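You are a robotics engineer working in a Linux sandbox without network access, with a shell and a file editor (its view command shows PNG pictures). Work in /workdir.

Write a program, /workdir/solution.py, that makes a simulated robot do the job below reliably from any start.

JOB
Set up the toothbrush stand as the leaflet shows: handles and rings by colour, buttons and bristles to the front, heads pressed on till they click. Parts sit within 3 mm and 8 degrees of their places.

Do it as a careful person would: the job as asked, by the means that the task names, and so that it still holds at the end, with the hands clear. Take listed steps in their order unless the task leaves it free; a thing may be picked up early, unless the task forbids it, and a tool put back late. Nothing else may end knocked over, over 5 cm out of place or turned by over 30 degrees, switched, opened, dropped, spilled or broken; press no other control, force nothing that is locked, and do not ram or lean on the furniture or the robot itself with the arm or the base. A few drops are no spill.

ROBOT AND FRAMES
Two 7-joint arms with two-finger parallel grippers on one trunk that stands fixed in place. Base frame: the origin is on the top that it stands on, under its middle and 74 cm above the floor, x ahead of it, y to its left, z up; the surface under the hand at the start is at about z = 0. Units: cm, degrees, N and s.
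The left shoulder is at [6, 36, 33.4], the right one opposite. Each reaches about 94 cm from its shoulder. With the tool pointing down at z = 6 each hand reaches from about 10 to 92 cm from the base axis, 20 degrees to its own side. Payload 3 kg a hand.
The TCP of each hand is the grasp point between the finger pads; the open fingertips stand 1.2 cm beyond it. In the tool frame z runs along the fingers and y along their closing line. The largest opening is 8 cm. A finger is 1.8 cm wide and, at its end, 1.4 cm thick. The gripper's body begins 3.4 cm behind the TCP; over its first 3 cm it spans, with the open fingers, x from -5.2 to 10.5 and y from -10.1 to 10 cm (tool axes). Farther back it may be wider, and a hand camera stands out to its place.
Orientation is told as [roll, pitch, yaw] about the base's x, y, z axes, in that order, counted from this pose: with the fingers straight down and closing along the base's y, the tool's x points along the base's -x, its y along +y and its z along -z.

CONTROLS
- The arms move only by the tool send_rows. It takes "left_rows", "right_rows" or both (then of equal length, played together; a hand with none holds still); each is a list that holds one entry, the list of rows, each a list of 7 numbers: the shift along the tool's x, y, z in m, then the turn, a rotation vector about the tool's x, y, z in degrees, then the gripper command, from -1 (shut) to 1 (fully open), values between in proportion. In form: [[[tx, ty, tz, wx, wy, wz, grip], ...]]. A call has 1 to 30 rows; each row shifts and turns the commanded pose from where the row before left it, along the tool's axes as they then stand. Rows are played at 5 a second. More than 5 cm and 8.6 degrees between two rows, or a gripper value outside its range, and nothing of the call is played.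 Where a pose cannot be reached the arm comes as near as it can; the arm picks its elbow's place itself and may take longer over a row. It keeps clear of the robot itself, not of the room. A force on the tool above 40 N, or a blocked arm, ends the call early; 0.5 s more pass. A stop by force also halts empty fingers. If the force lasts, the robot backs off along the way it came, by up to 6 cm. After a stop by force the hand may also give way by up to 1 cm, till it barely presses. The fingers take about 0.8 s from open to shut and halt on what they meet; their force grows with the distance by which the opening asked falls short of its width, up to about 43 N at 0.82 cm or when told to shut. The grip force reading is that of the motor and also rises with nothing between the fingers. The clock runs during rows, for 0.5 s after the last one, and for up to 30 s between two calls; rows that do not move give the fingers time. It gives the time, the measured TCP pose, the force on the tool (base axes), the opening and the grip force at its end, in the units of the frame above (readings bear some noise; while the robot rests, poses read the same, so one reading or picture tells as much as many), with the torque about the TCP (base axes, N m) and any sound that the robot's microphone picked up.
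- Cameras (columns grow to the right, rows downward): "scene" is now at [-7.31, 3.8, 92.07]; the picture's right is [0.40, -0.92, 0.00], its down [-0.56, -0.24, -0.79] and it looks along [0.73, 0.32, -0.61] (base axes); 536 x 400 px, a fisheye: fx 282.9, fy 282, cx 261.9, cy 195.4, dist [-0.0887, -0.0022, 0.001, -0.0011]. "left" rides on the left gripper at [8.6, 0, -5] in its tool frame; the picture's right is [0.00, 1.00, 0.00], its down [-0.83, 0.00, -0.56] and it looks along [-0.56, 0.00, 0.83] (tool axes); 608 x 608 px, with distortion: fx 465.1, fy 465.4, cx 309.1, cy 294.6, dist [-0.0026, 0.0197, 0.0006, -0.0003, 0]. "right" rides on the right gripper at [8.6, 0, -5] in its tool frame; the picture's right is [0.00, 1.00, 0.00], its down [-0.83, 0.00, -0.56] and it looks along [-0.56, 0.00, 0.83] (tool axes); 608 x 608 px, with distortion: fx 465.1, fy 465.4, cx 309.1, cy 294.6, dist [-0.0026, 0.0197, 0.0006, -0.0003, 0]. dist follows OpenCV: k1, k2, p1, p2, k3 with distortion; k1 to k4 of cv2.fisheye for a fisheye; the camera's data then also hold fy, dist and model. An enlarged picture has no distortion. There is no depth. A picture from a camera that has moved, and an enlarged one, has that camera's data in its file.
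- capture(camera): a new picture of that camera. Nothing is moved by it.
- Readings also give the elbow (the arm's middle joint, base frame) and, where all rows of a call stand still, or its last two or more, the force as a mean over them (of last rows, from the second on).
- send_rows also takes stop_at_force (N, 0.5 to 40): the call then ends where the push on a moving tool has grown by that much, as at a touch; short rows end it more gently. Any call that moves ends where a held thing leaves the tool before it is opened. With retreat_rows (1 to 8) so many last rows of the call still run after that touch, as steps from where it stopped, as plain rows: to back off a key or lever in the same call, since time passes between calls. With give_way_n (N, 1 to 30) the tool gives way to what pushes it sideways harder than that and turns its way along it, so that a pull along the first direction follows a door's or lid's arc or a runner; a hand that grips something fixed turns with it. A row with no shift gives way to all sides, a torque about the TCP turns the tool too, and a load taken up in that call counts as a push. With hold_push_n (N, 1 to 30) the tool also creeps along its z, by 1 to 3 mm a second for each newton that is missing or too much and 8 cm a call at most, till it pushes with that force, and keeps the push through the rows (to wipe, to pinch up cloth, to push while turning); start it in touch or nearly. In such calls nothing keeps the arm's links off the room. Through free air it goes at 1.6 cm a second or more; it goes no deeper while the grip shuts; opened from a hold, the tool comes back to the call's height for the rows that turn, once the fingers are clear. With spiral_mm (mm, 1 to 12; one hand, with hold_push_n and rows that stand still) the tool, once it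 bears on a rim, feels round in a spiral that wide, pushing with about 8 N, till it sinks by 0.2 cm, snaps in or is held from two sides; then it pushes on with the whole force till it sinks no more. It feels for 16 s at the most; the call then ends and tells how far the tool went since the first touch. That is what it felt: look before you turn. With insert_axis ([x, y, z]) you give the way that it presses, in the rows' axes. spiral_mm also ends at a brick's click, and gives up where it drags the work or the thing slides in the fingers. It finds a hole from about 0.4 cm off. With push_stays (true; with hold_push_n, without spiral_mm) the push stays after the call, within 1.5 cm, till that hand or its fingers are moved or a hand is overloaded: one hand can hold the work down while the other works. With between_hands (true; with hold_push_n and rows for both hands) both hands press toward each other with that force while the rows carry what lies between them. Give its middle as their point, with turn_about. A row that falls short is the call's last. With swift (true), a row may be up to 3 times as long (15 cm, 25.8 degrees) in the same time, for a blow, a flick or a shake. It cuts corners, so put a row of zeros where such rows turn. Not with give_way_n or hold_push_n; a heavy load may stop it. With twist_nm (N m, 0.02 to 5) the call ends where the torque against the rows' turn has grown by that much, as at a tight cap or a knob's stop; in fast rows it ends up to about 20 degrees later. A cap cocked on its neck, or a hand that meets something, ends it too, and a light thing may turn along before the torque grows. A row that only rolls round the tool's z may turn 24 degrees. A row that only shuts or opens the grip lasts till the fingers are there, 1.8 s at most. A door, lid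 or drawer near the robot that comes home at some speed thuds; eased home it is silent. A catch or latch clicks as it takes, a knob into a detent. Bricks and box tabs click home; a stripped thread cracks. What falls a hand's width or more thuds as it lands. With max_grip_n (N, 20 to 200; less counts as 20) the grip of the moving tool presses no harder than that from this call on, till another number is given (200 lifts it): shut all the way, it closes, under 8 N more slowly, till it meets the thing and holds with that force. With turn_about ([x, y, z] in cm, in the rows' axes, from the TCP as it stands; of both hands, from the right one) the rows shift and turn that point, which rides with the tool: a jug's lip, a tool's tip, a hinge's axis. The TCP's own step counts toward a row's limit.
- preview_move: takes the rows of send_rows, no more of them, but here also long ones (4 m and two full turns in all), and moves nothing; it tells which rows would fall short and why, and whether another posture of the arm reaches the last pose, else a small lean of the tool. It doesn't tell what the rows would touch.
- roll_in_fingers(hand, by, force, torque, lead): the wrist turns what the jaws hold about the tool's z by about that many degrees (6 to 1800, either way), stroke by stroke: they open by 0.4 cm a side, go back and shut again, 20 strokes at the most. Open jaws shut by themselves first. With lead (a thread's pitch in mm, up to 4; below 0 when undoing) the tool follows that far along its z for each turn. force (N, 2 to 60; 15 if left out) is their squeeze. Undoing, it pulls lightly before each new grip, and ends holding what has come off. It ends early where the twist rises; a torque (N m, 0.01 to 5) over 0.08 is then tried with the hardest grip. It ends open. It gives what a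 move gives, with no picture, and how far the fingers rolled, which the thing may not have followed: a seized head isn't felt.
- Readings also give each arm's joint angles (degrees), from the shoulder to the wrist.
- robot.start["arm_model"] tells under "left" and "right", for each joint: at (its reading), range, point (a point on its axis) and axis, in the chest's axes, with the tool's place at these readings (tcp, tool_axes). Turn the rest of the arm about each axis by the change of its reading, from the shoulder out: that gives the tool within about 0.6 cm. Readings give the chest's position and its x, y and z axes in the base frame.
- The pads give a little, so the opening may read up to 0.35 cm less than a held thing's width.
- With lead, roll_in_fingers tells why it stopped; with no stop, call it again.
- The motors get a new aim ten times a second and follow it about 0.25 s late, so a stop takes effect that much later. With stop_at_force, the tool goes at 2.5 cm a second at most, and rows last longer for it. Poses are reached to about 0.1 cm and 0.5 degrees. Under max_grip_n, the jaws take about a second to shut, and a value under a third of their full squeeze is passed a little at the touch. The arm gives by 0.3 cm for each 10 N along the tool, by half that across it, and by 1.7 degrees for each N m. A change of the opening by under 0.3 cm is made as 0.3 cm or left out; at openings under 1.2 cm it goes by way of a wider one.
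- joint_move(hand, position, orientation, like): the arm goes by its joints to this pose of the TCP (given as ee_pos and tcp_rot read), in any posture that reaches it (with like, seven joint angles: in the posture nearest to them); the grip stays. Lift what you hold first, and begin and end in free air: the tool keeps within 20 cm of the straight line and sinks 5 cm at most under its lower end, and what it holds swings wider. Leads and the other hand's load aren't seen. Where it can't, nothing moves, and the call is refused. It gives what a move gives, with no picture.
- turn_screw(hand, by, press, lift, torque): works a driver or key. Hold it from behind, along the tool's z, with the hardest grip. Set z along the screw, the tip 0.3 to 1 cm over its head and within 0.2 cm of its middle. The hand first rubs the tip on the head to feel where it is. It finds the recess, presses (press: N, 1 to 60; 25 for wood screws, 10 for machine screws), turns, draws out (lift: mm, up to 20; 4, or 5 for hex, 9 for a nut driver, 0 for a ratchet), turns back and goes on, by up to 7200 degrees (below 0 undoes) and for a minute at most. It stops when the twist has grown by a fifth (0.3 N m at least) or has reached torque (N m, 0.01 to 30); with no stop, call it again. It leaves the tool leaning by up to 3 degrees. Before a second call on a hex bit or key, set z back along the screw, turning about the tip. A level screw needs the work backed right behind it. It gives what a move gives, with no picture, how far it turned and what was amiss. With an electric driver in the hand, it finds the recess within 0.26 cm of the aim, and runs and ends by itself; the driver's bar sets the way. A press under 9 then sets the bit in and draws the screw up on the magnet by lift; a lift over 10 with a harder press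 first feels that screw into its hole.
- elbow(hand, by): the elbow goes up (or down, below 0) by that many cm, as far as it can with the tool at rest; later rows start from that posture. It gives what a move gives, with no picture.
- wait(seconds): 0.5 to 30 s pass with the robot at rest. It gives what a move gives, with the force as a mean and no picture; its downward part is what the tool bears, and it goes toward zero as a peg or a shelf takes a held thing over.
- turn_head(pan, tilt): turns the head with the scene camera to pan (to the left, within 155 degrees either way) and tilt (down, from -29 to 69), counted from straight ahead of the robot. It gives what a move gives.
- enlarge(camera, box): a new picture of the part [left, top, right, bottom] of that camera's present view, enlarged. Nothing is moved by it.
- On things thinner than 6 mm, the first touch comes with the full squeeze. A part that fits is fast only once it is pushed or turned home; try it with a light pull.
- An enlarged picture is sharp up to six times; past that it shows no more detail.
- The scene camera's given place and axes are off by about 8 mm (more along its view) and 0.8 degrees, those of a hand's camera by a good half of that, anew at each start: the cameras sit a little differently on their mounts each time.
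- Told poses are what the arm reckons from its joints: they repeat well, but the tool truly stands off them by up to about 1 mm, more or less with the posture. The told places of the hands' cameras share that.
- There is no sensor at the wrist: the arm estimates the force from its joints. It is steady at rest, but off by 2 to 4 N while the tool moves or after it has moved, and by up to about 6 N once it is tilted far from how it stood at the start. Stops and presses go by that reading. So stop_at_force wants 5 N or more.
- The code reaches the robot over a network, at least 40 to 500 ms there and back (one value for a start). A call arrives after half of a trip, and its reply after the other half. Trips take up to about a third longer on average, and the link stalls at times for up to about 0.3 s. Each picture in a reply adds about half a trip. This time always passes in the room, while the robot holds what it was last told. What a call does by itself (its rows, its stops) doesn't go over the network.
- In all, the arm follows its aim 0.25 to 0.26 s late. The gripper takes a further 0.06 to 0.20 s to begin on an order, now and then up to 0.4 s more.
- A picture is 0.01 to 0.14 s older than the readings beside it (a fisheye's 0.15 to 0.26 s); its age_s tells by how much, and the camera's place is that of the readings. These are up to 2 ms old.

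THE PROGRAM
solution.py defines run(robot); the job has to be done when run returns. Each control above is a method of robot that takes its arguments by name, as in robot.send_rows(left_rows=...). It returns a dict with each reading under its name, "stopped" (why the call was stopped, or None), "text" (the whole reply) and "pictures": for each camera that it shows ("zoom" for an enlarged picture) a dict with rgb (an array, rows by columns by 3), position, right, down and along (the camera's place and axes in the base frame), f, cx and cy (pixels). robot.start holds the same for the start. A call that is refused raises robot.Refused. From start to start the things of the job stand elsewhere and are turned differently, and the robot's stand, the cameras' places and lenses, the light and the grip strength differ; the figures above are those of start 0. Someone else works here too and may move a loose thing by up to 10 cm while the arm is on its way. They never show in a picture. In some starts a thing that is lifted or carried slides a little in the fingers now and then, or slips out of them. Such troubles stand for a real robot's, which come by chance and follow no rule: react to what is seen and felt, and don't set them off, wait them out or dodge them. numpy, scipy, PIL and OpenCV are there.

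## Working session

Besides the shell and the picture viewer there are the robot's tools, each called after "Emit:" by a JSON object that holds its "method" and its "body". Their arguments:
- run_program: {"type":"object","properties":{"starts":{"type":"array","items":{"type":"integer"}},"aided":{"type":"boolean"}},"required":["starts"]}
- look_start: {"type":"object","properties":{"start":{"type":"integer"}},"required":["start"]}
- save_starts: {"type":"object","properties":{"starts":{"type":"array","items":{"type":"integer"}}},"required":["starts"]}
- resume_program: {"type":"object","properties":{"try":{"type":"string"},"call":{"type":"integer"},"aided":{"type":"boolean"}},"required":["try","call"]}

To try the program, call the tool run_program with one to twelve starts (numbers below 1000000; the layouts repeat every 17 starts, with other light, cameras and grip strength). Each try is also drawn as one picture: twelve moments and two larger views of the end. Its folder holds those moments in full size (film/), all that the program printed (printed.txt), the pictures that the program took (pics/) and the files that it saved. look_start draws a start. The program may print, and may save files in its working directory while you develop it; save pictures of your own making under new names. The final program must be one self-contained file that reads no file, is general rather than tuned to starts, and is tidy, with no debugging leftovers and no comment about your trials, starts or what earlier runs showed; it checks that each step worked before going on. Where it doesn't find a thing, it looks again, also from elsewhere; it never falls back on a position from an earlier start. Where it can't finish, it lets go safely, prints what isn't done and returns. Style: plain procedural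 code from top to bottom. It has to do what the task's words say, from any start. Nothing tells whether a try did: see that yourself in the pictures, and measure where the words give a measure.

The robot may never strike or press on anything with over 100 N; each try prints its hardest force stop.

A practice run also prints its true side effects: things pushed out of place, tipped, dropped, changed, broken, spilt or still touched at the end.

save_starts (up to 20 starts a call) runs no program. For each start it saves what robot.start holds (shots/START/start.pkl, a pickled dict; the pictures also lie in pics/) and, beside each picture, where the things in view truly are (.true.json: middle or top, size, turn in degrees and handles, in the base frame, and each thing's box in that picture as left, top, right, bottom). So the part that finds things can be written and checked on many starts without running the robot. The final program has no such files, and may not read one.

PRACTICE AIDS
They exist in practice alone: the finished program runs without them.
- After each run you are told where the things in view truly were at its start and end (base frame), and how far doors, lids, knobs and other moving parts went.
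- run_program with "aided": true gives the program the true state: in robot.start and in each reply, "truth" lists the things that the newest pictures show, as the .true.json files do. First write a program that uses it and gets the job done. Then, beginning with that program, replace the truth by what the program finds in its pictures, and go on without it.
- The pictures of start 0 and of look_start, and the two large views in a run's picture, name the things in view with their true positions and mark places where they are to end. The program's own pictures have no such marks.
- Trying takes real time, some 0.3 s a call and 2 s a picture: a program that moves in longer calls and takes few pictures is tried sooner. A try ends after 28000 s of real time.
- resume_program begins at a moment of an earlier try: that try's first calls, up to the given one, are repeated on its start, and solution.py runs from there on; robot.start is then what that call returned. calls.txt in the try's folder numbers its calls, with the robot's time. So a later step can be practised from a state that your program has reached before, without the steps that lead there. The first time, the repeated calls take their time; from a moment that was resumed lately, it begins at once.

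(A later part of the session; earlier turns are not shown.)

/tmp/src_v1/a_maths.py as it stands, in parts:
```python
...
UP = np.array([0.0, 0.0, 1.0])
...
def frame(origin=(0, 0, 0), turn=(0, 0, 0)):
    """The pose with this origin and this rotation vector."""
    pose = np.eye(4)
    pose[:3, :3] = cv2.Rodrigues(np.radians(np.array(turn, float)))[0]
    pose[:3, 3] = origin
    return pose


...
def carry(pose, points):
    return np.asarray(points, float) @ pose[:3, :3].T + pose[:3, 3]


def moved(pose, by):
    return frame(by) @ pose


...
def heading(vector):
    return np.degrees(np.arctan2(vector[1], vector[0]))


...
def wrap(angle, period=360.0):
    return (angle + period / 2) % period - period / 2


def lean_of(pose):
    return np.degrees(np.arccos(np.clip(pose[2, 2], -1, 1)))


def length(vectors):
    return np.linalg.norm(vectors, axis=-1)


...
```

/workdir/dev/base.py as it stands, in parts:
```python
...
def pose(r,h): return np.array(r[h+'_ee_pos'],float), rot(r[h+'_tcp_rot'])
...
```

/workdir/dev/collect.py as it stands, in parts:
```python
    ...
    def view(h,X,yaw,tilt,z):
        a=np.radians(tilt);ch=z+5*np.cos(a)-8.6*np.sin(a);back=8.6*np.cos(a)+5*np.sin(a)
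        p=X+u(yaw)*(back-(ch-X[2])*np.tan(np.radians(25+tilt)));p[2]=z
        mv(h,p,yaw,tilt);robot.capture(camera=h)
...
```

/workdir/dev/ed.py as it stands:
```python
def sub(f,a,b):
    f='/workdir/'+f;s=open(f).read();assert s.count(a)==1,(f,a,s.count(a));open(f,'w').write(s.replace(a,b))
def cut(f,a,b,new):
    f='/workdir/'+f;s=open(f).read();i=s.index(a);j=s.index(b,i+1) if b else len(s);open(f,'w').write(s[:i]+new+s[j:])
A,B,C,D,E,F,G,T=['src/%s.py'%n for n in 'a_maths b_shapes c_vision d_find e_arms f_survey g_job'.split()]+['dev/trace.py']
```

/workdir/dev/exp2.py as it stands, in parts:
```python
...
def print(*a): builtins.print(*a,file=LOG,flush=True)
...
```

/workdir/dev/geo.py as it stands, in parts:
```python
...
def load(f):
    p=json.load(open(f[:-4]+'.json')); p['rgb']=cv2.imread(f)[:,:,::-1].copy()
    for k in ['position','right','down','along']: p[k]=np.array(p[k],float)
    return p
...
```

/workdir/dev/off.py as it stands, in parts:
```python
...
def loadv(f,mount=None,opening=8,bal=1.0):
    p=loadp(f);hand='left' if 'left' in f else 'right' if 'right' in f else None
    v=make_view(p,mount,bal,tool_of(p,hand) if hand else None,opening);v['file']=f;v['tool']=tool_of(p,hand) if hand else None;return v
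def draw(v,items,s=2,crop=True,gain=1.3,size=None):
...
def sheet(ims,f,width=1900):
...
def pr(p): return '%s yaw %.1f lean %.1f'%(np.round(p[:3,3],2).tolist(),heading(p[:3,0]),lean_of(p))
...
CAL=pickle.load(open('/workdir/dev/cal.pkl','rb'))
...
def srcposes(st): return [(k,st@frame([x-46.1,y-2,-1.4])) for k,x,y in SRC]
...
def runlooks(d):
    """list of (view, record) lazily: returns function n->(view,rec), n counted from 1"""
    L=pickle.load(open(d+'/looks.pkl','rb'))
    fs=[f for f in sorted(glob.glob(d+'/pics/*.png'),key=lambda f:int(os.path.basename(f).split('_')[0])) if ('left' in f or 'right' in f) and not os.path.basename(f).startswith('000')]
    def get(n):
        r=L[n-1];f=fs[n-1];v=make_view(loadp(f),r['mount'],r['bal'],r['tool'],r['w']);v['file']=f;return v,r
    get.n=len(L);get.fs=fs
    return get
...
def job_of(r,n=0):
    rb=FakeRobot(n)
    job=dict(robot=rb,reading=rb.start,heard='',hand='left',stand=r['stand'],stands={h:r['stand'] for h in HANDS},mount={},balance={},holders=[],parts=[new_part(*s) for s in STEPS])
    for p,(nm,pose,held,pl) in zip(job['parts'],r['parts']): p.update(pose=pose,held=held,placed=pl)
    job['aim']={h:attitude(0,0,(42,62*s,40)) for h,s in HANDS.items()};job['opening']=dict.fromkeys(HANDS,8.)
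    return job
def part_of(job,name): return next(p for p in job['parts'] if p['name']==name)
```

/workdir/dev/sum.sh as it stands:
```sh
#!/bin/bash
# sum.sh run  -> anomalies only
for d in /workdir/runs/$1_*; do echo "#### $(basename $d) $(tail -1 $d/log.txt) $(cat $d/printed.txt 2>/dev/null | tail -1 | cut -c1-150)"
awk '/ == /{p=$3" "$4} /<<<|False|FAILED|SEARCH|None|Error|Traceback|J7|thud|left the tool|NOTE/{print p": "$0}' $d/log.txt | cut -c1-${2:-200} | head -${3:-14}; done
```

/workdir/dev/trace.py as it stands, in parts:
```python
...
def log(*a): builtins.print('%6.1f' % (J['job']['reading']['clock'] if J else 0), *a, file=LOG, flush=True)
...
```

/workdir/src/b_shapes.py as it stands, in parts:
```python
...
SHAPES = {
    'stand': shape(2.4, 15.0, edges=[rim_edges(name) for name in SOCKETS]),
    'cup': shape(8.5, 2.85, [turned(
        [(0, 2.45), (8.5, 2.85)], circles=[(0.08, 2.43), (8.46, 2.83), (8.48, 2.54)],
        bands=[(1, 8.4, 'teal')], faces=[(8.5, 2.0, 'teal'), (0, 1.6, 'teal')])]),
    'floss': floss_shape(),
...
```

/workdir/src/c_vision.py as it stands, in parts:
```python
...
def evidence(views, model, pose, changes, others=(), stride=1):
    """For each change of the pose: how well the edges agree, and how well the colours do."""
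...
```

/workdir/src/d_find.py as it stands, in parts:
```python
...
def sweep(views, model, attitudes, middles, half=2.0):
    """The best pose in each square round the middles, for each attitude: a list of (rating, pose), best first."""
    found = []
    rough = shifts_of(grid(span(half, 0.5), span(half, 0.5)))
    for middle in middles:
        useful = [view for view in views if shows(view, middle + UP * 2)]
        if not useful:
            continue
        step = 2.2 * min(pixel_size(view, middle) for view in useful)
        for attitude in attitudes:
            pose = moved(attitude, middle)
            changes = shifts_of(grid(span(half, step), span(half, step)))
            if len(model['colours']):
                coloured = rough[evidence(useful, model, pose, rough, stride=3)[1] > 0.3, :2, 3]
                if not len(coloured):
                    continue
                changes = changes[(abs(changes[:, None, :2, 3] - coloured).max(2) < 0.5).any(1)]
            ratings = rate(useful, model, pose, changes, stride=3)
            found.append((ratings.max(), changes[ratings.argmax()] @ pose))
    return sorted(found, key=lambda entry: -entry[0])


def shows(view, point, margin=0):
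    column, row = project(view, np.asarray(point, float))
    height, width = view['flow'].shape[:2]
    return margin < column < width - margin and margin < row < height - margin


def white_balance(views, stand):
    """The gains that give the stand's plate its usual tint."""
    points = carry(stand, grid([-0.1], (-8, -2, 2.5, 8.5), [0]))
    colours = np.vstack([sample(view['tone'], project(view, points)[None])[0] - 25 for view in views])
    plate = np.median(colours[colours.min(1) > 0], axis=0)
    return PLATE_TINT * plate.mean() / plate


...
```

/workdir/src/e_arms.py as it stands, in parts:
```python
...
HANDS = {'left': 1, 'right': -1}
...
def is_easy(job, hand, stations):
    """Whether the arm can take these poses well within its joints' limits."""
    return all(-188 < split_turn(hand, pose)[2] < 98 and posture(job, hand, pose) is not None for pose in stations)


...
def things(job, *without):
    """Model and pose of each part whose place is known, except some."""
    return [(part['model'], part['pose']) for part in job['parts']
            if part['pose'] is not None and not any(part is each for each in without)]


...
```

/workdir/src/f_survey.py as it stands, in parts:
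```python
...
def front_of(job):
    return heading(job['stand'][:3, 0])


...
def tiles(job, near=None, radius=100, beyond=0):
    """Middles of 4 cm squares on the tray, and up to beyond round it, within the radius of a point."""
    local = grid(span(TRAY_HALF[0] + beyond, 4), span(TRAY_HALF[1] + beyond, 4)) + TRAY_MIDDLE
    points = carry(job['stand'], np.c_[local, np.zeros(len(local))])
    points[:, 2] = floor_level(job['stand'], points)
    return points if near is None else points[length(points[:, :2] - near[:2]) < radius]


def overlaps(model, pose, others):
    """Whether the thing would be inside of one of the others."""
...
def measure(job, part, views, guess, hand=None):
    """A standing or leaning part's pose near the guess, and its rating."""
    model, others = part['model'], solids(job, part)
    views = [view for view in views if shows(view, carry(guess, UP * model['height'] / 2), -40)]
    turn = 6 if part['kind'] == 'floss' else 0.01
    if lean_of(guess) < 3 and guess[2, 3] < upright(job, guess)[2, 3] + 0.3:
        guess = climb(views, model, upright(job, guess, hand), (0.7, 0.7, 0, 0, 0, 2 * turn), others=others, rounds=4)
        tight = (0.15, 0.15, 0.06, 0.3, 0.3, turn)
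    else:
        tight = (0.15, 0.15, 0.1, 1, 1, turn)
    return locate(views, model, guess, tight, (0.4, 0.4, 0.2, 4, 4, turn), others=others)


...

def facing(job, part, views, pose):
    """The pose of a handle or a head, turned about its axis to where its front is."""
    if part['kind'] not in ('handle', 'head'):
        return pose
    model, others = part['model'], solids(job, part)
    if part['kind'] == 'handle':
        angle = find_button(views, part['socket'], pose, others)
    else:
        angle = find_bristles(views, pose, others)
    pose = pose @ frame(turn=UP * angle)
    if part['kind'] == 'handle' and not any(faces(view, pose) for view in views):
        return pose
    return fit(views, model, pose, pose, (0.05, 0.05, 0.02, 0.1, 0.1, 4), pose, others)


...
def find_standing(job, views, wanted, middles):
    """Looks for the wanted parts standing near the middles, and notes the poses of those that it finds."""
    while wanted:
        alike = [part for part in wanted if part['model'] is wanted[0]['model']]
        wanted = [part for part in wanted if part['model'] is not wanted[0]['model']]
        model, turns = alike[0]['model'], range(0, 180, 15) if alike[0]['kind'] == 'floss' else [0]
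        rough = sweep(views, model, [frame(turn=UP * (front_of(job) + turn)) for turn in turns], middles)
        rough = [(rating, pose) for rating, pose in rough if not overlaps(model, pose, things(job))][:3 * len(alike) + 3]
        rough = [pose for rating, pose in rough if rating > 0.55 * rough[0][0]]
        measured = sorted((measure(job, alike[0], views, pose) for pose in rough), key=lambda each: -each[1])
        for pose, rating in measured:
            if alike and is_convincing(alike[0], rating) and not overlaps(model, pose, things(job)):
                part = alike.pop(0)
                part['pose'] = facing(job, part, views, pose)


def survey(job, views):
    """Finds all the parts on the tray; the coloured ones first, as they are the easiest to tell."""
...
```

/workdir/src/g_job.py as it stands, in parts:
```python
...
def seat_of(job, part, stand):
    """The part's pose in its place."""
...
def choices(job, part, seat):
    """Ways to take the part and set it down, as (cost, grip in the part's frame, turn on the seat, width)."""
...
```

```bash
cd /workdir && dev/sum.sh 015; echo; sed -n '/== red head/,$p' runs/015_start0/log.txt | cut -c1-210 | head -60; echo; sed -n '/== green head/,$p' runs/015_start14/log.txt | cut -c1-200;  sed -n '/== green ring/,$p' runs/015_start10206/log.txt | cut -c1-220
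```

```text
#### 015_start0  776.6 end The stand is set up.
green head:  572.6   look#69 [51.66, -24.47, 0.71] y-0.3 l0.1 0.61 | T [-3.0, 15.5, 14.8] y88.0 l0 <<<
green head:  588.4   held#71 [0.01, -0.05, 0.0] [-1.0, 0.0, -0.0] 0.49 w 1.15  | T [-0.1, -6.1, -3.7] y88.0 l0 <<<
green head:  600.0   check#72 True [0.04, 0.02, 0.02] yaw 0.0 lean 0.6 0.62 | T [-0.1, -6.1, 0.2] y88.0 l0 <<<
blue head:  610.6   look#73 [51.64, -17.98, 0.71] y2.9 l0.1 0.62 | T [-3.0, 9.0, 14.8] y88.0 l0 <<<
blue head:  626.1   held#75 [0.02, 0.0, 0.02] [-0.3, 0.1, -0.0] 0.53 w 1.15  | T [0.1, -12.0, -3.8] y88.0 l0 <<<
blue head:  638.2   check#76 True [0.02, -0.01, -0.01] yaw 0.0 lean 0.3 0.65 | T [-0.0, -12.1, 0.2] y88.0 l0 <<<
#### 015_start10206  508.7 end Not done: blue ring, red head, green head, blue head, red cover, green cover, blue cover
blue ring:  487.9     mv r [60.15, -24.46, 20.6] err [-0.01, 0.03, -0.16] F [-0.1, -0.7, 1.0] w 0.0 [-20, 12, 32, 125, -9, 45, -162] [] stopped in row 7 (right hand): the held thing left the tool; the
blue ring:  502.2   SEARCH blue ring [62.09, -26.68, 0.81] y0.2 l0.0 1s
blue ring:  502.2   plan None 0.6s
blue ring:  502.2 FAILED blue ring
#### 015_start14  660.1 end Not done: green head, blue head, red cover, green cover, blue cover
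:  103.0 survey 31s first cup [61.33, 30.7, 0.93] y-45.2 l0.1; second cup None; floss [47.85, -9.67, 0.88] y138.0 l0.1; pump [75.43, 16.48, 0.93] y-45.2 l0.1; pot [55.58, -1.84, 0.91] y-45.2 l0.1; tim
second cup:  204.8   SEARCH second cup [53.09, 22.07, 0.96] y-45.2 l0.1 4s
green head:  649.7   plan None 2.4s
green head:  649.7 FAILED green head

 524.6 == red head
 524.6   plan ('right', 'side', 0, 'tilt', 0, 'z', 3.9, 'turn', 0) 2.2s
 534.5   look#65 [51.66, -30.98, 0.72] y-0.5 l0.1 0.65 | T [-0.1, -0.0, 0.2] y90.0 l0
 534.5   front 0.0 -> [51.66, -30.98, 0.72] y1.1 l0.1
 540.6     mv r [51.65, -30.98, 4.62] err [-0.06, 0.01, 0.05] F [0.9, -0.5, 0.6] w 3.26 [-15, 22, 18, 143, -24, 17, -158] ['stop_at_force']  
 540.6   pre#66 [-0.0, 0.04, 0.01] 0.69
 544.5   pick True w 1.11
 550.4   held#67 [0.08, -0.02, 0.06] [-0.4, 0.2, -0.0] 0.50 w 1.11  | T [-0.1, -0.0, 0.2] y88.0 l1
 550.4   seat [48.77, -8.91, 15.32] y0.0 l0.1 0.78 hy 0.4
 554.7     mv r [48.7, -8.93, 19.23] err [0.06, 0.01, 0.95] F [0.3, -1.4, -1.5] w 1.11 [-8, 5, 41, 135, -5, 41, -144] ['stop_at_force'] stopped in row 8 (right hand): the force on the tool changed by as much as
 558.2     mv r [48.76, -8.92, 20.18] err [0.18, 0.15, -0.94] F [-0.7, -1.8, 27.7] w 1.11 [-8, 7, 40, 135, -7, 40, -142] ['hold_push_n']  snap
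 562.2     mv r [48.95, -8.77, 25.08] err [-0.19, -0.11, -1.18] F [1.0, -0.8, -1.9] w 2.41 [-8, 0, 41, 133, 0, 47, -148] []  
 562.2   front 0.0 -> [48.78, -8.97, 15.32] y-1.7 l0.2
 562.2   check#68 True [0.01, -0.06, 0.01] yaw 0.0 lean 0.2 0.66 | T [-0.1, -0.0, 0.2] y88.0 l0
 562.2 == green head
 562.2   plan ('right', 'side', 0, 'tilt', 0, 'z', 3.9, 'turn', 0) 2.2s
 566.8     mv r [48.95, -8.77, 25.08] err [-0.19, -0.11, -1.19] F [1.0, -0.9, -1.7] w 3.22 [-8, 0, 41, 133, 0, 47, -148] []  
 568.0     mv r [48.95, -8.77, 26.08] err [-0.22, -0.11, -1.18] F [0.1, -0.9, -1.5] w 3.22 [-8, -1, 41, 133, 1, 48, -148] []  
 569.8     mv r [51.68, -24.52, 26.08] err [-0.19, -0.2, -1.25] F [1.3, -0.5, -0.8] w 3.22 [-15, -8, 29, 140, 5, 48, -170] []  
 571.5     mv r [51.68, -24.52, 10.64] err [-0.35, -0.15, -1.24] F [1.3, -0.8, 0.2] w 3.22 [-13, 15, 24, 143, -14, 25, -156] []  
 572.6   look#69 [51.66, -24.47, 0.71] y-0.3 l0.1 0.61 | T [-3.0, 15.5, 14.8] y88.0 l0 <<<
 572.6   front 0.0 -> [51.66, -24.47, 0.71] y1.0 l0.1
 577.6     mv r [51.66, -24.46, 4.61] err [0.01, 0.0, 0.02] F [0.0, -1.7, 1.3] w 3.22 [-8, 23, 19, 141, -23, 19, -150] ['stop_at_force']  
 577.6   pre#70 [-0.01, -0.01, 0.02] 0.69
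 582.0   pick True w 1.15
 588.4   held#71 [0.01, -0.05, 0.0] [-1.0, 0.0, -0.0] 0.49 w 1.15  | T [-0.1, -6.1, -3.7] y88.0 l0 <<<
 588.4   seat [48.71, -2.9, 15.33] y0.0 l0.2 0.65 hy 1.3
 592.6     mv r [48.71, -2.94, 19.18] err [0.12, 0.0, 1.16] F [0.9, -1.6, -0.7] w 1.15 [-6, 12, 44, 128, -11, 43, -135] ['stop_at_force'] stopped in row 8 (right hand): the force on the tool changed by as much 
 596.1     mv r [48.83, -2.94, 20.34] err [0.13, 0.2, -1.15] F [-2.1, -3.9, 27.1] w 1.11 [-5, 14, 43, 128, -13, 42, -134] ['hold_push_n']  snap
 600.0     mv r [48.98, -2.74, 25.09] err [-0.16, -0.2, -1.17] F [0.5, -1.1, -1.8] w 2.44 [-8, 8, 46, 127, -6, 48, -138] []  
 600.0   front 0.0 -> [48.75, -2.87, 15.35] y0.3 l0.6
 600.0   check#72 True [0.04, 0.02, 0.02] yaw 0.0 lean 0.6 0.62 | T [-0.1, -6.1, 0.2] y88.0 l0 <<<
 600.0 == blue head
 600.0   plan ('right', 'side', -30, 'tilt', 0, 'z', 3.9, 'turn', 0) 2.3s
 604.8     mv r [48.98, -2.74, 25.09] err [-0.17, -0.2, -1.18] F [0.6, -1.1, -1.6] w 3.22 [-7, 8, 46, 127, -6, 48, -138] []  
 606.0     mv r [48.98, -2.74, 26.09] err [-0.17, -0.21, -1.19] F [-1.5, -1.3, -1.8] w 3.22 [-8, 6, 46, 126, -4, 49, -139] []  
 607.7     mv r [51.62, -18.0, 26.09] err [-0.24, -0.27, -1.19] F [0.8, -0.3, 1.2] w 3.22 [-15, -5, 37, 136, 4, 48, -134] []  
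 609.5     mv r [51.62, -18.0, 10.61] err [-0.34, -0.2, -1.2] F [-0.6, -1.8, -0.3] w 3.22 [-11, 18, 30, 139, -20, 27, -116] []  
 610.6   look#73 [51.64, -17.98, 0.71] y2.9 l0.1 0.62 | T [-3.0, 9.0, 14.8] y88.0 l0 <<<
 610.6   front 0.0 -> [51.63, -17.97, 0.72] y0.3 l0.2
 615.6     mv r [51.63, -17.96, 4.62] err [-0.0, 0.01, -0.02] F [1.2, -1.3, 1.0] w 3.22 [-5, 26, 23, 136, -28, 22, -109] ['stop_at_force']  
 615.6   pre#74 [0.01, 0.02, 0.01] 0.71
 619.7   pick True w 1.15
 626.1   held#75 [0.02, 0.0, 0.02] [-0.3, 0.1, -0.0] 0.53 w 1.15  | T [0.1, -12.0, -3.8] y88.0 l0 <<<
 626.1   seat [48.68, 3.09, 15.33] y0.0 l0.1 0.52 hy 0.4
 630.7     mv r [48.66, 3.1, 19.2] err [0.03, 0.02, 0.6] F [0.5, 0.1, 0.2] w 1.15 [0, 20, 44, 120, -18, 47, -95] ['stop_at_force'] stopped in row 10 (right hand): the force on the tool changed by as much as was
 634.2     mv r [48.69, 3.12, 19.8] err [0.24, 0.24, -0.59] F [-1.0, -3.2, 27.7] w 1.15 [1, 21, 43, 119, -20, 46, -94] ['hold_push_n']  snap
 638.2     mv r [48.94, 3.36, 25.09] err [-0.21, -0.18, -1.29] F [0.5, -2.3, -0.8] w 2.44 [-2, 16, 46, 118, -14, 51, -98] []  
 638.2   front 0.0 -> [48.7, 3.08, 15.32] y-0.2 l0.3
 638.2   check#76 True [0.02, -0.01, -0.01] yaw 0.0 lean 0.3 0.65 | T [-0.0, -12.1, 0.2] y88.0 l0 <<<
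 638.2 == red cover
 645.2     mv r [48.94, 3.36, 40.0] err [-0.15, -0.17, -1.24] F [1.7, -1.1, -0.7] w 2.44 [-5, 5, 49, 106, -4, 70, -105] []  
 650.5     mv r [46.0, -68.0, 40.0] err [-0.34, -0.12, -1.1] F [1.1, -1.4, -0.5] w 2.44 [-48, -9, 8, 120, 1, 69, -109] []  
 650.5   plan ('left', 'side', 30, 'tilt', 0, 'z', 8.4, 'turn', -30) 4.8s
 656.2     mv l [52.57, 23.03, 40.0] err [-0.31, -0.06, 0.05] F [-0.3, 1.4, -1.6] w 4.88 [14, -14, 1, 124, 0, 70, -135] []  
 658.3     mv l [52.57, 23.03, 13.65] err [-0.28, -0.1, 0.01] F [-1.1, 1.9, -0.9] w 4.88 [14, 9, 1, 141, 0, 30, -135] []  
 659.4   look#77 [52.52, 23.02, 0.76] y0.0 l0.4 0.61 | T [0.0, -0.0, 0.1] y90.0 l0
 664.0     mv l [52.57, 23.05, 9.16] err [0.01, 0.02, 0.09] F [1.2, 1.7, 0.1] w 4.88 [14, 16, 1, 140, -1, 24, -134] ['stop_at_force']  
 664.0   pre#78 [-0.03, -0.05, -0.02] 0.62
 668.1   pick True w 2.89

 649.7 == green head
 649.7   plan None 2.4s
 649.7 FAILED green head
 654.3     mv l [35.45, -5.67, 40.0] err [-0.13, 0.06, -1.41] F [1.3, -0.3, -1.5] w 2.44 [64, -9, -9, 121, -1, 68, -155] []  
 660.1     mv l [46.0, 68.0, 40.0] err [0.21, -0.01, -0.56] F [0.9, 0.7, -1.4] w 2.44 [18, -14, -52, 118, -12, 70, -120] []  
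 660.1 end
 442.6 == green ring
 442.6   plan ('right', 'side', 0, 'tilt', 0, 'z', 1.35, 'turn', 0) 0.6s
 449.9   look#57 [60.11, -30.97, 0.8] y0.2 l0.1 0.79 | T [-0.0, -0.0, 0.1] y90.0 l0
 453.2     mv r [60.12, -30.97, 2.15] err [-0.02, 0.02, 0.02] F [0.7, 0.1, 2.0] w 3.96 [-14, 34, 17, 125, -24, 24, -158] ['stop_at_force']  
 453.2   pre#58 [0.06, 0.01, 0.01] 0.77
 457.0   pick True w 1.96
 462.1     mv r [48.69, -2.96, 20.61] err [0.2, 0.07, 0.01] F [-1.1, -0.4, 0.9] w 1.96 [-2, 11, 40, 127, -10, 44, -135] []  
 463.2   held#59 [0.05, -0.04, 0.02] [0.1, -0.1, -0.0] 0.63 w 1.96  | T [-0.0, -0.0, 0.1] y90.0 l0
 463.2   seat [48.66, -2.95, 14.54] y0.2 l0.1 0.59 hy -0.3
 467.9     mv r [48.61, -3.0, 15.87] err [-0.02, 0.02, 0.09] F [1.4, -0.6, 2.7] w 1.96 [0, 17, 37, 129, -16, 39, -131] ['stop_at_force']  
 470.5   check#60 True [0.03, -0.02, 0.06] yaw -0.0 lean 0.3 0.66 | T [-0.1, -0.0, 0.1] y90.0 l0
 470.5 == blue ring
 470.5   plan ('right', 'side', 0, 'tilt', 0, 'z', 1.35, 'turn', 0) 0.6s
 478.0   look#61 [60.14, -24.46, 0.79] y0.2 l0.1 0.79 | T [-0.0, -0.0, 0.1] y90.0 l0
 482.2     mv r [60.14, -24.46, 2.14] err [0.05, 0.03, -0.0] F [0.0, -1.3, 0.2] w 3.96 [-9, 36, 19, 123, -26, 25, -150] ['stop_at_force']  
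 482.2   pre#62 [0.04, -0.0, 0.02] 0.77
 486.0   pick True w 1.96
 487.9     mv r [60.15, -24.46, 20.6] err [-0.01, 0.03, -0.16] F [-0.1, -0.7, 1.0] w 0.0 [-20, 12, 32, 125, -9, 45, -162] [] stopped in row 7 (right hand): the held thing left the tool; the commanded pose is now the thud
 502.2   SEARCH blue ring [62.09, -26.68, 0.81] y0.2 l0.0 1s
 502.2   plan None 0.6s
 502.2 FAILED blue ring
 508.7 end
```

```bash
cd /workdir && grep "survey" runs/015_start14/log.txt | tr ';' '\n' | tail -12; sed -n '/== first cup/,/== floss/p' runs/015_start14/log.txt | cut -c1-170; grep " plan\| == " runs/015_start14/log.txt | cut -c8-90 | paste - - ; cat > /tmp/a.py <<'EOF'
exec(open('/workdir/dev/off.py').read())
g=runlooks('runs/015_start14');v,r=g(g.n);job=job_of(r,14);p=part_of(job,'green head')
part_of(job,'red head')['placed']=True
seat=seat_of(job,p,job['stand'])
ch=choices(job,p,seat);print(len(ch))
for c,grip,turn,w in ch:
    a=p['pose']@grip
    print(round(c,1),round(heading(grip[:3,0])),round(180-lean_of(grip)),[(is_easy(job,h,[a,moved(a,13*UP)]),is_easy(job,h,[seat@grip])) for h in HANDS])
g=runlooks('runs/015_start10206');v,r=g(g.n);job=job_of(r,0);p=part_of(job,'blue ring');p['pose']=frame((62.09,-26.68,.81));p['held']=None
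seat=seat_of(job,p,job['stand']);print(pr(job['stand']),len(choices(job,p,seat)), [l for l in open('runs/015_start10206/log.txt') if ' cal ' in l])
EOF
python /tmp/a.py
```

```text
 red handle [18.49, -12.01, 0.84] y-45.3 l0.0
 green handle [23.46, -7.06, 0.86] y-44.9 l0.1
 blue handle [12.95, -16.62, 0.9] y-44.8 l3.4
 red ring [36.86, -19.89, 0.86] y-45.2 l0.0
 green ring [27.67, -29.08, 0.9] y-45.2 l0.0
 blue ring [32.28, -24.51, 0.9] y-45.2 l0.0
 red head [21.72, -23.04, 0.89] y-45.6 l0.1
 green head [50.24, -16.75, 0.91] y-39.8 l0.3
 blue head [26.35, -18.48, 0.9] y-46.9 l0.2
 red cover [37.79, -30.59, 0.01] y-45.2 l0.2
 green cover [60.62, 14.41, 0.79] y-45.2 l0.2
 blue cover [49.17, -19.23, 0.01] y-45.2 l0.1
 103.0 == first cup
 103.0   plan ('left', 'side', 45, 'tilt', 0, 'z', 7.0, 'turn', -15) 4.8s
 138.7   look#17 [61.3, 30.64, 0.96] y-45.2 l0.0 0.75 | T [-0.1, 0.1, -0.0] y45.0 l0
 143.0     mv l [61.3, 30.63, 7.96] err [0.0, 0.03, 0.0] F [0.9, -0.2, 1.3] w 7.58 [8, 26, -2, 126, 2, 29, -176] ['stop_at_force']  
 143.0   pre#18 [-0.04, 0.01, 0.01] 0.70
 147.1   pick True w 5.59
 154.0   held#19 [0.0, 0.03, 0.04] [0.2, 0.1, 0.0] 0.65 w 5.59  | T [-0.0, 0.0, -0.0] y30.0 l0
 154.0   seat [31.15, -0.77, 2.32] y-45.2 l0.0 
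 157.9     mv l [31.16, -0.74, 9.31] err [-0.02, 0.01, 0.08] F [1.9, -0.5, 2.1] w 5.59 [39, 11, 15, 148, -7, 22, -135] ['stop_at_force']  
 161.3   check#20 True [-0.04, 0.05, 0.05] yaw -0.0 lean 0.1 0.79 | T [-0.0, 0.0, -0.0] y30.0 l0
 161.3 == second cup
 169.8   not in reach left [21.1, -16.54, 27.0] y154.9 l180.0
 169.8   not in reach left [20.63, -18.3, 27.0] y174.9 l180.0
 204.8   SEARCH second cup [53.09, 22.07, 0.96] y-45.2 l0.1 4s
 204.8   plan ('left', 'side', 30, 'tilt', 0, 'z', 7.0, 'turn', 15) 4.8s
 221.5   look#30 [53.02, 22.05, 0.94] y-45.2 l0.0 0.75 | T [-0.0, 0.0, 0.0] y21.0 l0
 225.9     mv l [53.02, 22.05, 7.94] err [-0.02, -0.07, -0.05] F [0.1, 0.1, -0.2] w 7.66 [24, 18, -6, 139, 5, 23, -182] ['stop_at_force']  
 225.9   pre#31 [-0.04, 0.0, 0.0] 0.72
 229.9   pick True w 5.59
 235.2   held#32 [-0.03, -0.0, -0.07] [0.7, -0.0, -0.0] 0.66 w 5.59  | T [-0.0, 0.1, -0.1] y36.0 l1
 235.2   seat [36.48, 4.57, 2.33] y-45.2 l0.0 
 239.1     mv l [36.51, 4.57, 9.21] err [0.02, -0.05, 0.07] F [0.6, -1.4, 0.3] w 5.59 [43, 10, 2, 149, 0, 20, -135] ['stop_at_force']  
 242.3   check#33 True [0.03, -0.08, 0.05] yaw -0.0 lean 0.1 0.75 | T [-0.0, 0.0, -0.0] y36.0 l0
 242.3 == floss
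== first cup	  plan ('left', 'side', 45, 'tilt', 0, 'z', 7.0, 'turn', -15) 4.8s
== second cup	  plan ('left', 'side', 30, 'tilt', 0, 'z', 7.0, 'turn', 15) 4.8s
== floss	  plan ('right', 'side', 0, 'tilt', 0, 'z', 4.2, 'turn', 0) 0.8s
== pump	  plan ('left', 'side', 30, 'tilt', 0, 'z', 10.9, 'turn', 0) 2.4s
== pot	  plan ('left', 'side', 30, 'tilt', 0, 'z', 5.3, 'turn', 0) 5.0s
== timer	  plan ('left', 'side', 15, 'tilt', 0, 'z', 7.6, 'turn', -135) 4.5s
== red handle	  plan ('left', 'side', 30, 'tilt', 0, 'z', 11.85, 'turn', 0) 2.4s
== green handle	  plan ('left', 'side', 30, 'tilt', 0, 'z', 11.85, 'turn', 0) 2.3s
== blue handle	  plan ('left', 'side', 30, 'tilt', 0, 'z', 11.85, 'turn', 0) 2.5s
== red ring	  plan ('right', 'side', 0, 'tilt', 0, 'z', 1.35, 'turn', 0) 0.6s
== green ring	  plan ('left', 'side', 0, 'tilt', 0, 'z', 1.35, 'turn', 0) 0.6s
== blue ring	  plan ('left', 'side', 30, 'tilt', 0, 'z', 1.35, 'turn', -30) 0.6s
== red head	  plan ('left', 'side', 15, 'tilt', 0, 'z', 3.9, 'turn', 0) 2.2s
== green head	  plan None 2.4s
0
[46.09, 2.02, 2.15] yaw 0.2 lean 0.0 240 ['  40.7 cal [0.42 0.17 0.42] [-0.24  0.03 -0.18] [46.09, 2.02, 2.15] y0.2 l0.0 0.16\n', '  40.7 cal [0.42 0.17 0.42] [-0.24  0.03 -0.18] [46.09, 2.02, 2.15] y0.2 l0.0 0.15\n', '  82.7 cal [0.2  0.64 0.31] [0.24 0.13 0.08] [46.08, 2.0, 2.41] y0.2 l0.0 0.25\n', '  82.7 cal [0.2  0.64 0.31] [0.25 0.13 0.08] [46.08, 2.0, 2.41] y0.2 l0.0 0.24\n']
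```

```bash
cd /workdir && head -8 runs/015_start14/log.txt | cut -c1-200; grep survey runs/013_start14/log.txt | tr ';' '\n' | tail -8; cat > /tmp/a.py <<'EOF'
exec(open('/workdir/dev/off.py').read())
g=runlooks('runs/015_start14')
ims=[]
for n in (6,7,8,14,15,16):
    v,r=g(n);ims.append(cv2.imread(v['file'])[::-1,::-1,::-1]);print(n,pr(r['tool']))
for n in range(1,33):
    r=pickle.load(open('runs/015_start14/looks.pkl','rb'))[n-1]
    print(n,[(t['centre'],t['yaw']) for t in r['truth'] if 'cup' in t['name']])
sheet(ims,'view/a.png')
EOF
python /tmp/a.py | grep -v "\[\]$"
```

```text
   9.5 scene [41.07, 3.94, 2.3] y-45.5 l0.0
  43.6 cal [-0.44 -0.29 -0.17] [ 0.37 -0.36 -0.1 ] [41.14, 4.11, 2.22] y-45.3 l0.0 0.14
  43.6 cal [-0.43 -0.3  -0.17] [ 0.38 -0.39 -0.1 ] [41.14, 4.1, 2.22] y-45.3 l0.0 0.13
  92.2 cal [-0.16 -0.03 -0.56] [ 0.06  0.06 -0.02] [41.14, 4.16, 2.31] y-45.2 l0.0 0.16
  92.2 cal [-0.16 -0.03 -0.56] [ 0.07  0.06 -0.02] [41.14, 4.16, 2.31] y-45.2 l0.0 0.16
 103.0 survey 31s first cup [61.33, 30.7, 0.93] y-45.2 l0.1; second cup None; floss [47.85, -9.67, 0.88] y138.0 l0.1; pump [75.43, 16.48, 0.93] y-45.2 l0.1; pot [55.58, -1.84, 0.91] y-45.2 l0.1; timer
 103.0 == first cup
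 103.0   plan ('left', 'side', 45, 'tilt', 0, 'z', 7.0, 'turn', -15) 4.8s
 green ring [27.68, -29.12, 0.97] y-45.1 l0.0
 blue ring [32.29, -24.55, 0.97] y-45.1 l0.0
 red head [21.76, -23.09, 0.96] y-45.9 l0.1
 green head [50.11, -16.88, 0.97] y-55.1 l0.1
 blue head [26.36, -18.52, 0.96] y-47.0 l0.1
 red cover [40.78, -27.12, 0.04] y-45.0 l9.5
 green cover [49.14, -19.29, 0.07] y-45.1 l0.0
 blue cover [60.66, 14.41, 0.86] y-45.1 l0.1
6 [50.37, -5.16, 31.99] yaw -45.5 lean 179.8
7 [31.84, -23.54, 32.05] yaw -45.3 lean 180.0
8 [30.35, -24.67, 32.03] yaw -60.1 lean 180.0
14 [50.37, -5.1, 32.05] yaw -45.4 lean 180.0
15 [70.32, 15.41, 32.01] yaw -25.2 lean 179.9
16 [70.9, 19.93, 31.93] yaw 9.6 lean 179.7
1 [([53.5, 22.9, 5.2], 45.0), ([61.2, 30.7, 5.2], 45.0)]
2 [([53.5, 22.9, 5.2], 45.0), ([61.2, 30.7, 5.2], 45.0)]
3 [([53.5, 22.9, 5.2], 45.0), ([61.2, 30.7, 5.2], 45.0)]
4 [([53.5, 22.9, 5.2], 45.0), ([61.2, 30.7, 5.2], 45.0)]
5 [([53.5, 22.9, 5.2], 45.0), ([61.2, 30.7, 5.2], 45.0)]
6 [([53.5, 22.9, 5.2], 45.0), ([61.2, 30.7, 5.2], 45.0)]
7 [([53.5, 22.9, 5.2], 45.0), ([61.2, 30.7, 5.2], 45.0)]
8 [([53.5, 22.9, 5.2], 45.0), ([61.2, 30.7, 5.2], 45.0)]
9 [([53.5, 22.9, 5.2], 45.0), ([61.2, 30.7, 5.2], 45.0)]
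10 [([53.5, 22.9, 5.2], 45.0), ([61.2, 30.7, 5.2], 45.0)]
11 [([53.5, 22.9, 5.2], 45.0), ([61.2, 30.7, 5.2], 45.0)]
12 [([53.5, 22.9, 5.2], 45.0), ([61.2, 30.7, 5.2], 45.0)]
13 [([53.5, 22.9, 5.2], 45.0), ([61.2, 30.7, 5.2], 45.0)]
14 [([53.5, 22.9, 5.2], 45.0), ([61.2, 30.7, 5.2], 45.0)]
15 [([53.5, 22.9, 5.2], 45.0), ([61.2, 30.7, 5.2], 45.0)]
16 [([53.5, 22.9, 5.2], 45.0), ([61.2, 30.7, 5.2], 45.0)]
17 [([53.5, 22.9, 5.2], 45.0), ([61.2, 30.7, 5.2], 45.0)]
18 [([53.5, 22.9, 5.2], 45.0), ([61.2, 30.7, 5.2], 45.0)]
19 [([53.0, 22.1, 5.2], 21.0), ([31.1, -0.7, 9.4], 30.0)]
20 [([53.0, 22.1, 5.2], 21.0), ([31.1, -0.7, 6.6], 30.0)]
21 [([53.0, 22.1, 5.2], 21.0), ([31.1, -0.7, 6.6], 30.0)]
22 [([53.0, 22.1, 5.2], 21.0), ([31.1, -0.7, 6.6], 30.0)]
23 [([53.0, 22.1, 5.2], 21.0), ([31.1, -0.7, 6.6], 30.0)]
24 [([53.0, 22.1, 5.2], 21.0), ([31.1, -0.7, 6.6], 30.0)]
25 [([53.0, 22.1, 5.2], 21.0), ([31.1, -0.7, 6.6], 30.0)]
26 [([53.0, 22.1, 5.2], 21.0), ([31.1, -0.7, 6.6], 30.0)]
27 [([53.0, 22.1, 5.2], 21.0), ([31.1, -0.7, 6.6], 30.0)]
28 [([53.0, 22.1, 5.2], 21.0), ([31.1, -0.7, 6.6], 30.0)]
29 [([53.0, 22.1, 5.2], 21.0), ([31.1, -0.7, 6.6], 30.0)]
30 [([53.0, 22.1, 5.2], 21.0), ([31.1, -0.7, 6.6], 30.0)]
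31 [([53.0, 22.1, 5.2], 21.0), ([31.1, -0.7, 6.6], 30.0)]
32 [([36.4, 4.6, 9.5], 36.0), ([31.1, -0.7, 6.6], 30.0)]
```

View /workdir/view/a.png

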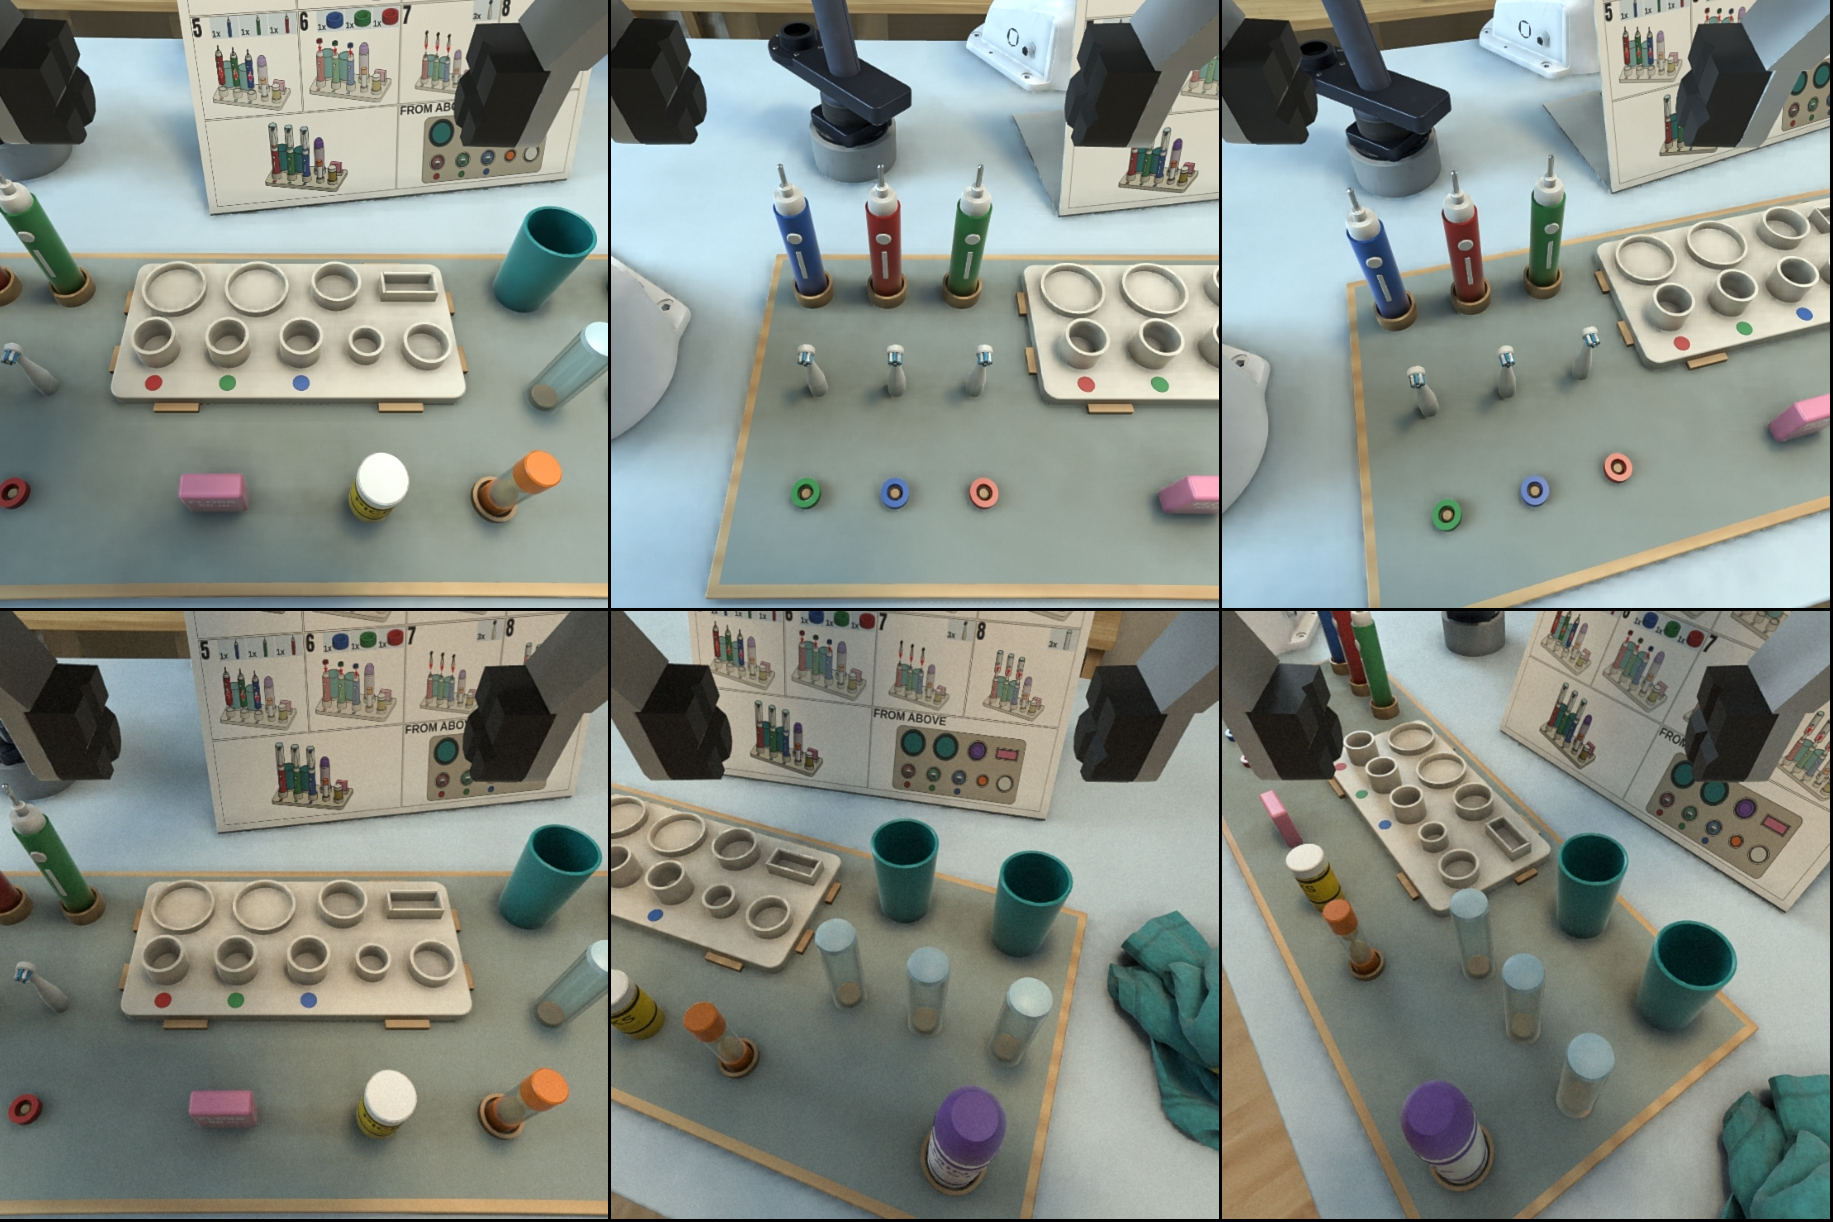

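```bash
cd /workdir && cat > dev/tsurvey.py <<'EOF'
exec(open('/workdir/dev/off.py').read())
import multiprocessing as mp
cv2.setNumThreads(1)
def data(d):
    if '/011_' in d:
        s=int(d.split('start')[1]);views=[]
        for h in ('right','left'):
            fs=sorted(glob.glob(d+'/pics/*_%s.png'%h))[1:];mount,st=CAL[(s,h)]
            bal=white_balance([loadv(f,mount) for f in fs[:5]],st);views+=[loadv(f,mount,8,bal) for f in fs[5:]]
        return views,job_of(dict(stand=st,parts=[]))
    g=runlooks(d);L=pickle.load(open(d+'/looks.pkl','rb'))
    ns=[n+1 for n,r in enumerate(L) if r['mount'] is not None and all(p[1] is None for p in r['parts'])]
    return [g(n)[0] for n in ns],job_of(dict(stand=L[ns[-1]-1]['stand'],parts=[]))
def one(d):
    global measure
    views,job=data(d);truth=srcposes(job['stand']);log=[];m0=measure
    def measure(job,part,views,guess,hand=None):
        r=m0(job,part,views,guess,hand);log.append((part,r,overlaps(part['model'],r[0],things(job))));return r
    t=time.process_time();survey(job,views);t=time.process_time()-t;measure=m0
    def err(p,pose): return min(length(q[:2,3]-pose[:2,3]) for k,q in truth if k in (p['name'],p['kind']))
    o='%s %.0fs'%(d[-14:],t)
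    for grp in (('cup','floss','pump','pot','timer','handle','ring'),('head',),('cover',)):
        tr=[r[1] for p,r,ov in log if p['kind'] in grp and any(q['pose'] is not None and q['model'] is p['model'] and length(q['pose'][:3,3]-r[0][:3,3])<.02 for q in job['parts'])]
        fa=[r[1] for p,r,ov in log if p['kind'] in grp and err(p,r[0])>2 and not ov]
        o+=' | %s true %.2f false %.2f'%(grp[0],min(tr or [0]),max(fa or [0]))
    for p in job['parts']:
        if p['pose'] is None or err(p,p['pose'])>.3 or lean_of(p['pose'])>2 or (p['kind'] in ('handle','head','floss') and abs(wrap(heading(p['pose'][:3,0])-front_of(job),180 if p['kind']=='floss' else 360))>4): o+='\n     BAD %s %s'%(p['name'],p['pose'] is not None and pr(p['pose']))
    return o
if __name__=='__main__':
    ds=[d for a in sys.argv[1:] for d in sorted(glob.glob('runs/'+a))]
    with mp.Pool(2) as P:
        for o in P.imap(one,ds): print(o,flush=True)
EOF
python - <<'EOF'
exec(open('/workdir/dev/ed.py').read())
sub(D,"useful = [view for view in views if shows(view, middle + UP * 2)]","useful = showing(views, model, moved(attitudes[0], middle))")
sub(D,'''def white_balance''','''def showing(views, model, pose):
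    """The views that show all of the thing from nearby."""
    ends = carry(pose, [(0, 0, 0), (0, 0, model['height'])])
    return [view for view in views
            if all(shows(view, end, 12) for end in ends) and length(view['camera'][:2, 3] - ends[0, :2]) < 42]


def white_balance''')
sub(F,"    views = [view for view in views if shows(view, carry(guess, UP * model['height'] / 2), -40)]\n","")
sub(F,"measured = sorted((measure(job, alike[0], views, pose) for pose in rough), key=lambda each: -each[1])",
"measured = sorted((measure(job, alike[0], showing(views, model, pose), pose) for pose in rough),\n                          key=lambda each: -each[1])")
sub(F,"facing(job, part, views, pose)\n\n\ndef survey","facing(job, part, showing(views, model, pose), pose)\n\n\ndef survey")
EOF
export OMP_NUM_THREADS=1 OPENBLAS_NUM_THREADS=1; time python dev/tsurvey.py '01[1235]_*'
```

```text
uns/011_start0 20s | cup true 0.64 false 0.00 | head true 0.52 false 0.00 | cover true 0.52 false 0.09
uns/011_start1 20s | cup true 0.61 false 0.00 | head true 0.54 false 0.00 | cover true 0.55 false 0.00
ns/011_start10 19s | cup true 0.62 false 0.00 | head true 0.51 false 0.00 | cover true 0.62 false 0.00
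ns/011_start14 18s | cup true 0.64 false 0.00 | head true 0.45 false -0.01 | cover true 0.46 false 0.00
     BAD second cup False
ns/011_start15 18s | cup true 0.64 false 0.00 | head true 0.46 false 0.00 | cover true 0.57 false 0.00
     BAD second cup False
ns/011_start16 18s | cup true 0.65 false 0.00 | head true 0.47 false 0.00 | cover true 0.58 false 0.00
     BAD second cup False
ns/011_start19 19s | cup true 0.67 false 0.00 | head true 0.44 false 0.20 | cover true 0.54 false 0.00
uns/011_start5 19s | cup true 0.62 false 0.00 | head true 0.55 false 0.00 | cover true 0.63 false 0.00
uns/011_start6 20s | cup true 0.55 false 0.00 | head true 0.45 false 0.00 | cover true 0.50 false 0.00
uns/011_start7 19s | cup true 0.63 false 0.00 | head true 0.55 false 0.00 | cover true 0.49 false 0.00
uns/012_start0 20s | cup true 0.67 false 0.00 | head true 0.52 false 0.00 | cover true 0.51 false 0.00
uns/013_start0 19s | cup true 0.66 false 0.00 | head true 0.51 false 0.00 | cover true 0.50 false 0.00
ns/013_start14 20s | cup true 0.63 false 0.56 | head true 0.43 false 0.24 | cover true 0.46 false 0.00
     BAD second cup False
uns/015_start0 19s | cup true 0.65 false 0.00 | head true 0.51 false 0.00 | cover true 0.51 false 0.00
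015_start10206 19s | cup true 0.65 false 0.00 | head true 0.42 false 0.30 | cover true 0.61 false 0.00
ns/015_start14 19s | cup true 0.61 false 0.43 | head true 0.51 false 0.69 | cover true 0.48 false 0.00
     BAD second cup False
     BAD blue handle [12.78, -16.5, 0.82] yaw -44.9 lean 4.0
     BAD red head [49.08, -18.15, 0.91] yaw -45.2 lean 0.0
real	2m49.239s
user	5m19.055s
sys	0m1.369s
```

```bash
cd /workdir && cat > /tmp/a.py <<'EOF'
exec(open('/workdir/dev/tsurvey.py').read().split("if __name__")[0])
views,job=data('runs/015_start14')
m=tiles(job);m=m[m[:,2]<job['stand'][2,3]-.5]
for k in ('cup','blue handle','head'):
    r=sweep(views,SHAPES[k],[frame(turn=UP*front_of(job))],m)
    print(k,[(round(a,2),p[:2,3].round(1).tolist()) for a,p in r[:7]])
ims=[]
for k,p in (('head',frame((49.08,-18.15,.91),UP*-45)),('blue handle',frame((13.5,-17,.9),UP*-45)),('cup',frame((53.5,22.9,.9)))):
    for v in showing(views,SHAPES[k],p):
        print(k,v['file'],evidence([v],SHAPES[k],p,np.eye(4)[None]));ims.append(draw(v,[(SHAPES[k],p)],size=300))
sheet(ims,'view/a.png')
print(length(m[:,:2]-(53.5,22.9)).min())
EOF
python /tmp/a.py
```

```text
cup [(np.float64(0.75), [61.3, 30.7]), (np.float64(0.62), [61.3, 30.4]), (np.float64(0.41), [54.4, 22.8]), (np.float64(0.36), [53.6, 21.9]), (np.float64(0.35), [53.6, 23.8]), (np.float64(0.33), [52.7, 23.1]), (np.float64(0.18), [56.7, 34.4])]
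blue handle [(np.float64(0.49), [55.8, -3.5]), (np.float64(0.45), [12.3, -16.2]), (np.float64(0.41), [13.8, -17.4]), (np.float64(0.34), [14.6, -17.6]), (np.float64(0.26), [11.9, -15.7]), (np.float64(0.21), [10.1, -14.9]), (np.float64(0.2), [76.0, 16.2])]
head [(np.float64(0.59), [21.7, -23.0]), (np.float64(0.5), [26.3, -18.5]), (np.float64(0.47), [26.3, -18.5]), (np.float64(0.46), [48.2, -17.6]), (np.float64(0.42), [21.5, -23.0]), (np.float64(0.4), [31.0, -13.8]), (np.float64(0.35), [44.7, -21.1])]
blue handle runs/015_start14/pics/042_right.png (array([0.6579296]), array([0.78623585]))
blue handle runs/015_start14/pics/047_right.png (array([0.6710565]), array([0.79633597]))
cup runs/015_start14/pics/038_right.png (array([0.81651012]), array([0.92742936]))
cup runs/015_start14/pics/079_left.png (array([0.79635985]), array([0.87141293]))
cup runs/015_start14/pics/082_left.png (array([0.77028985]), array([0.87739632]))
cup runs/015_start14/pics/086_left.png (array([0.77277942]), array([0.81617128]))
2.7417092593667847
```

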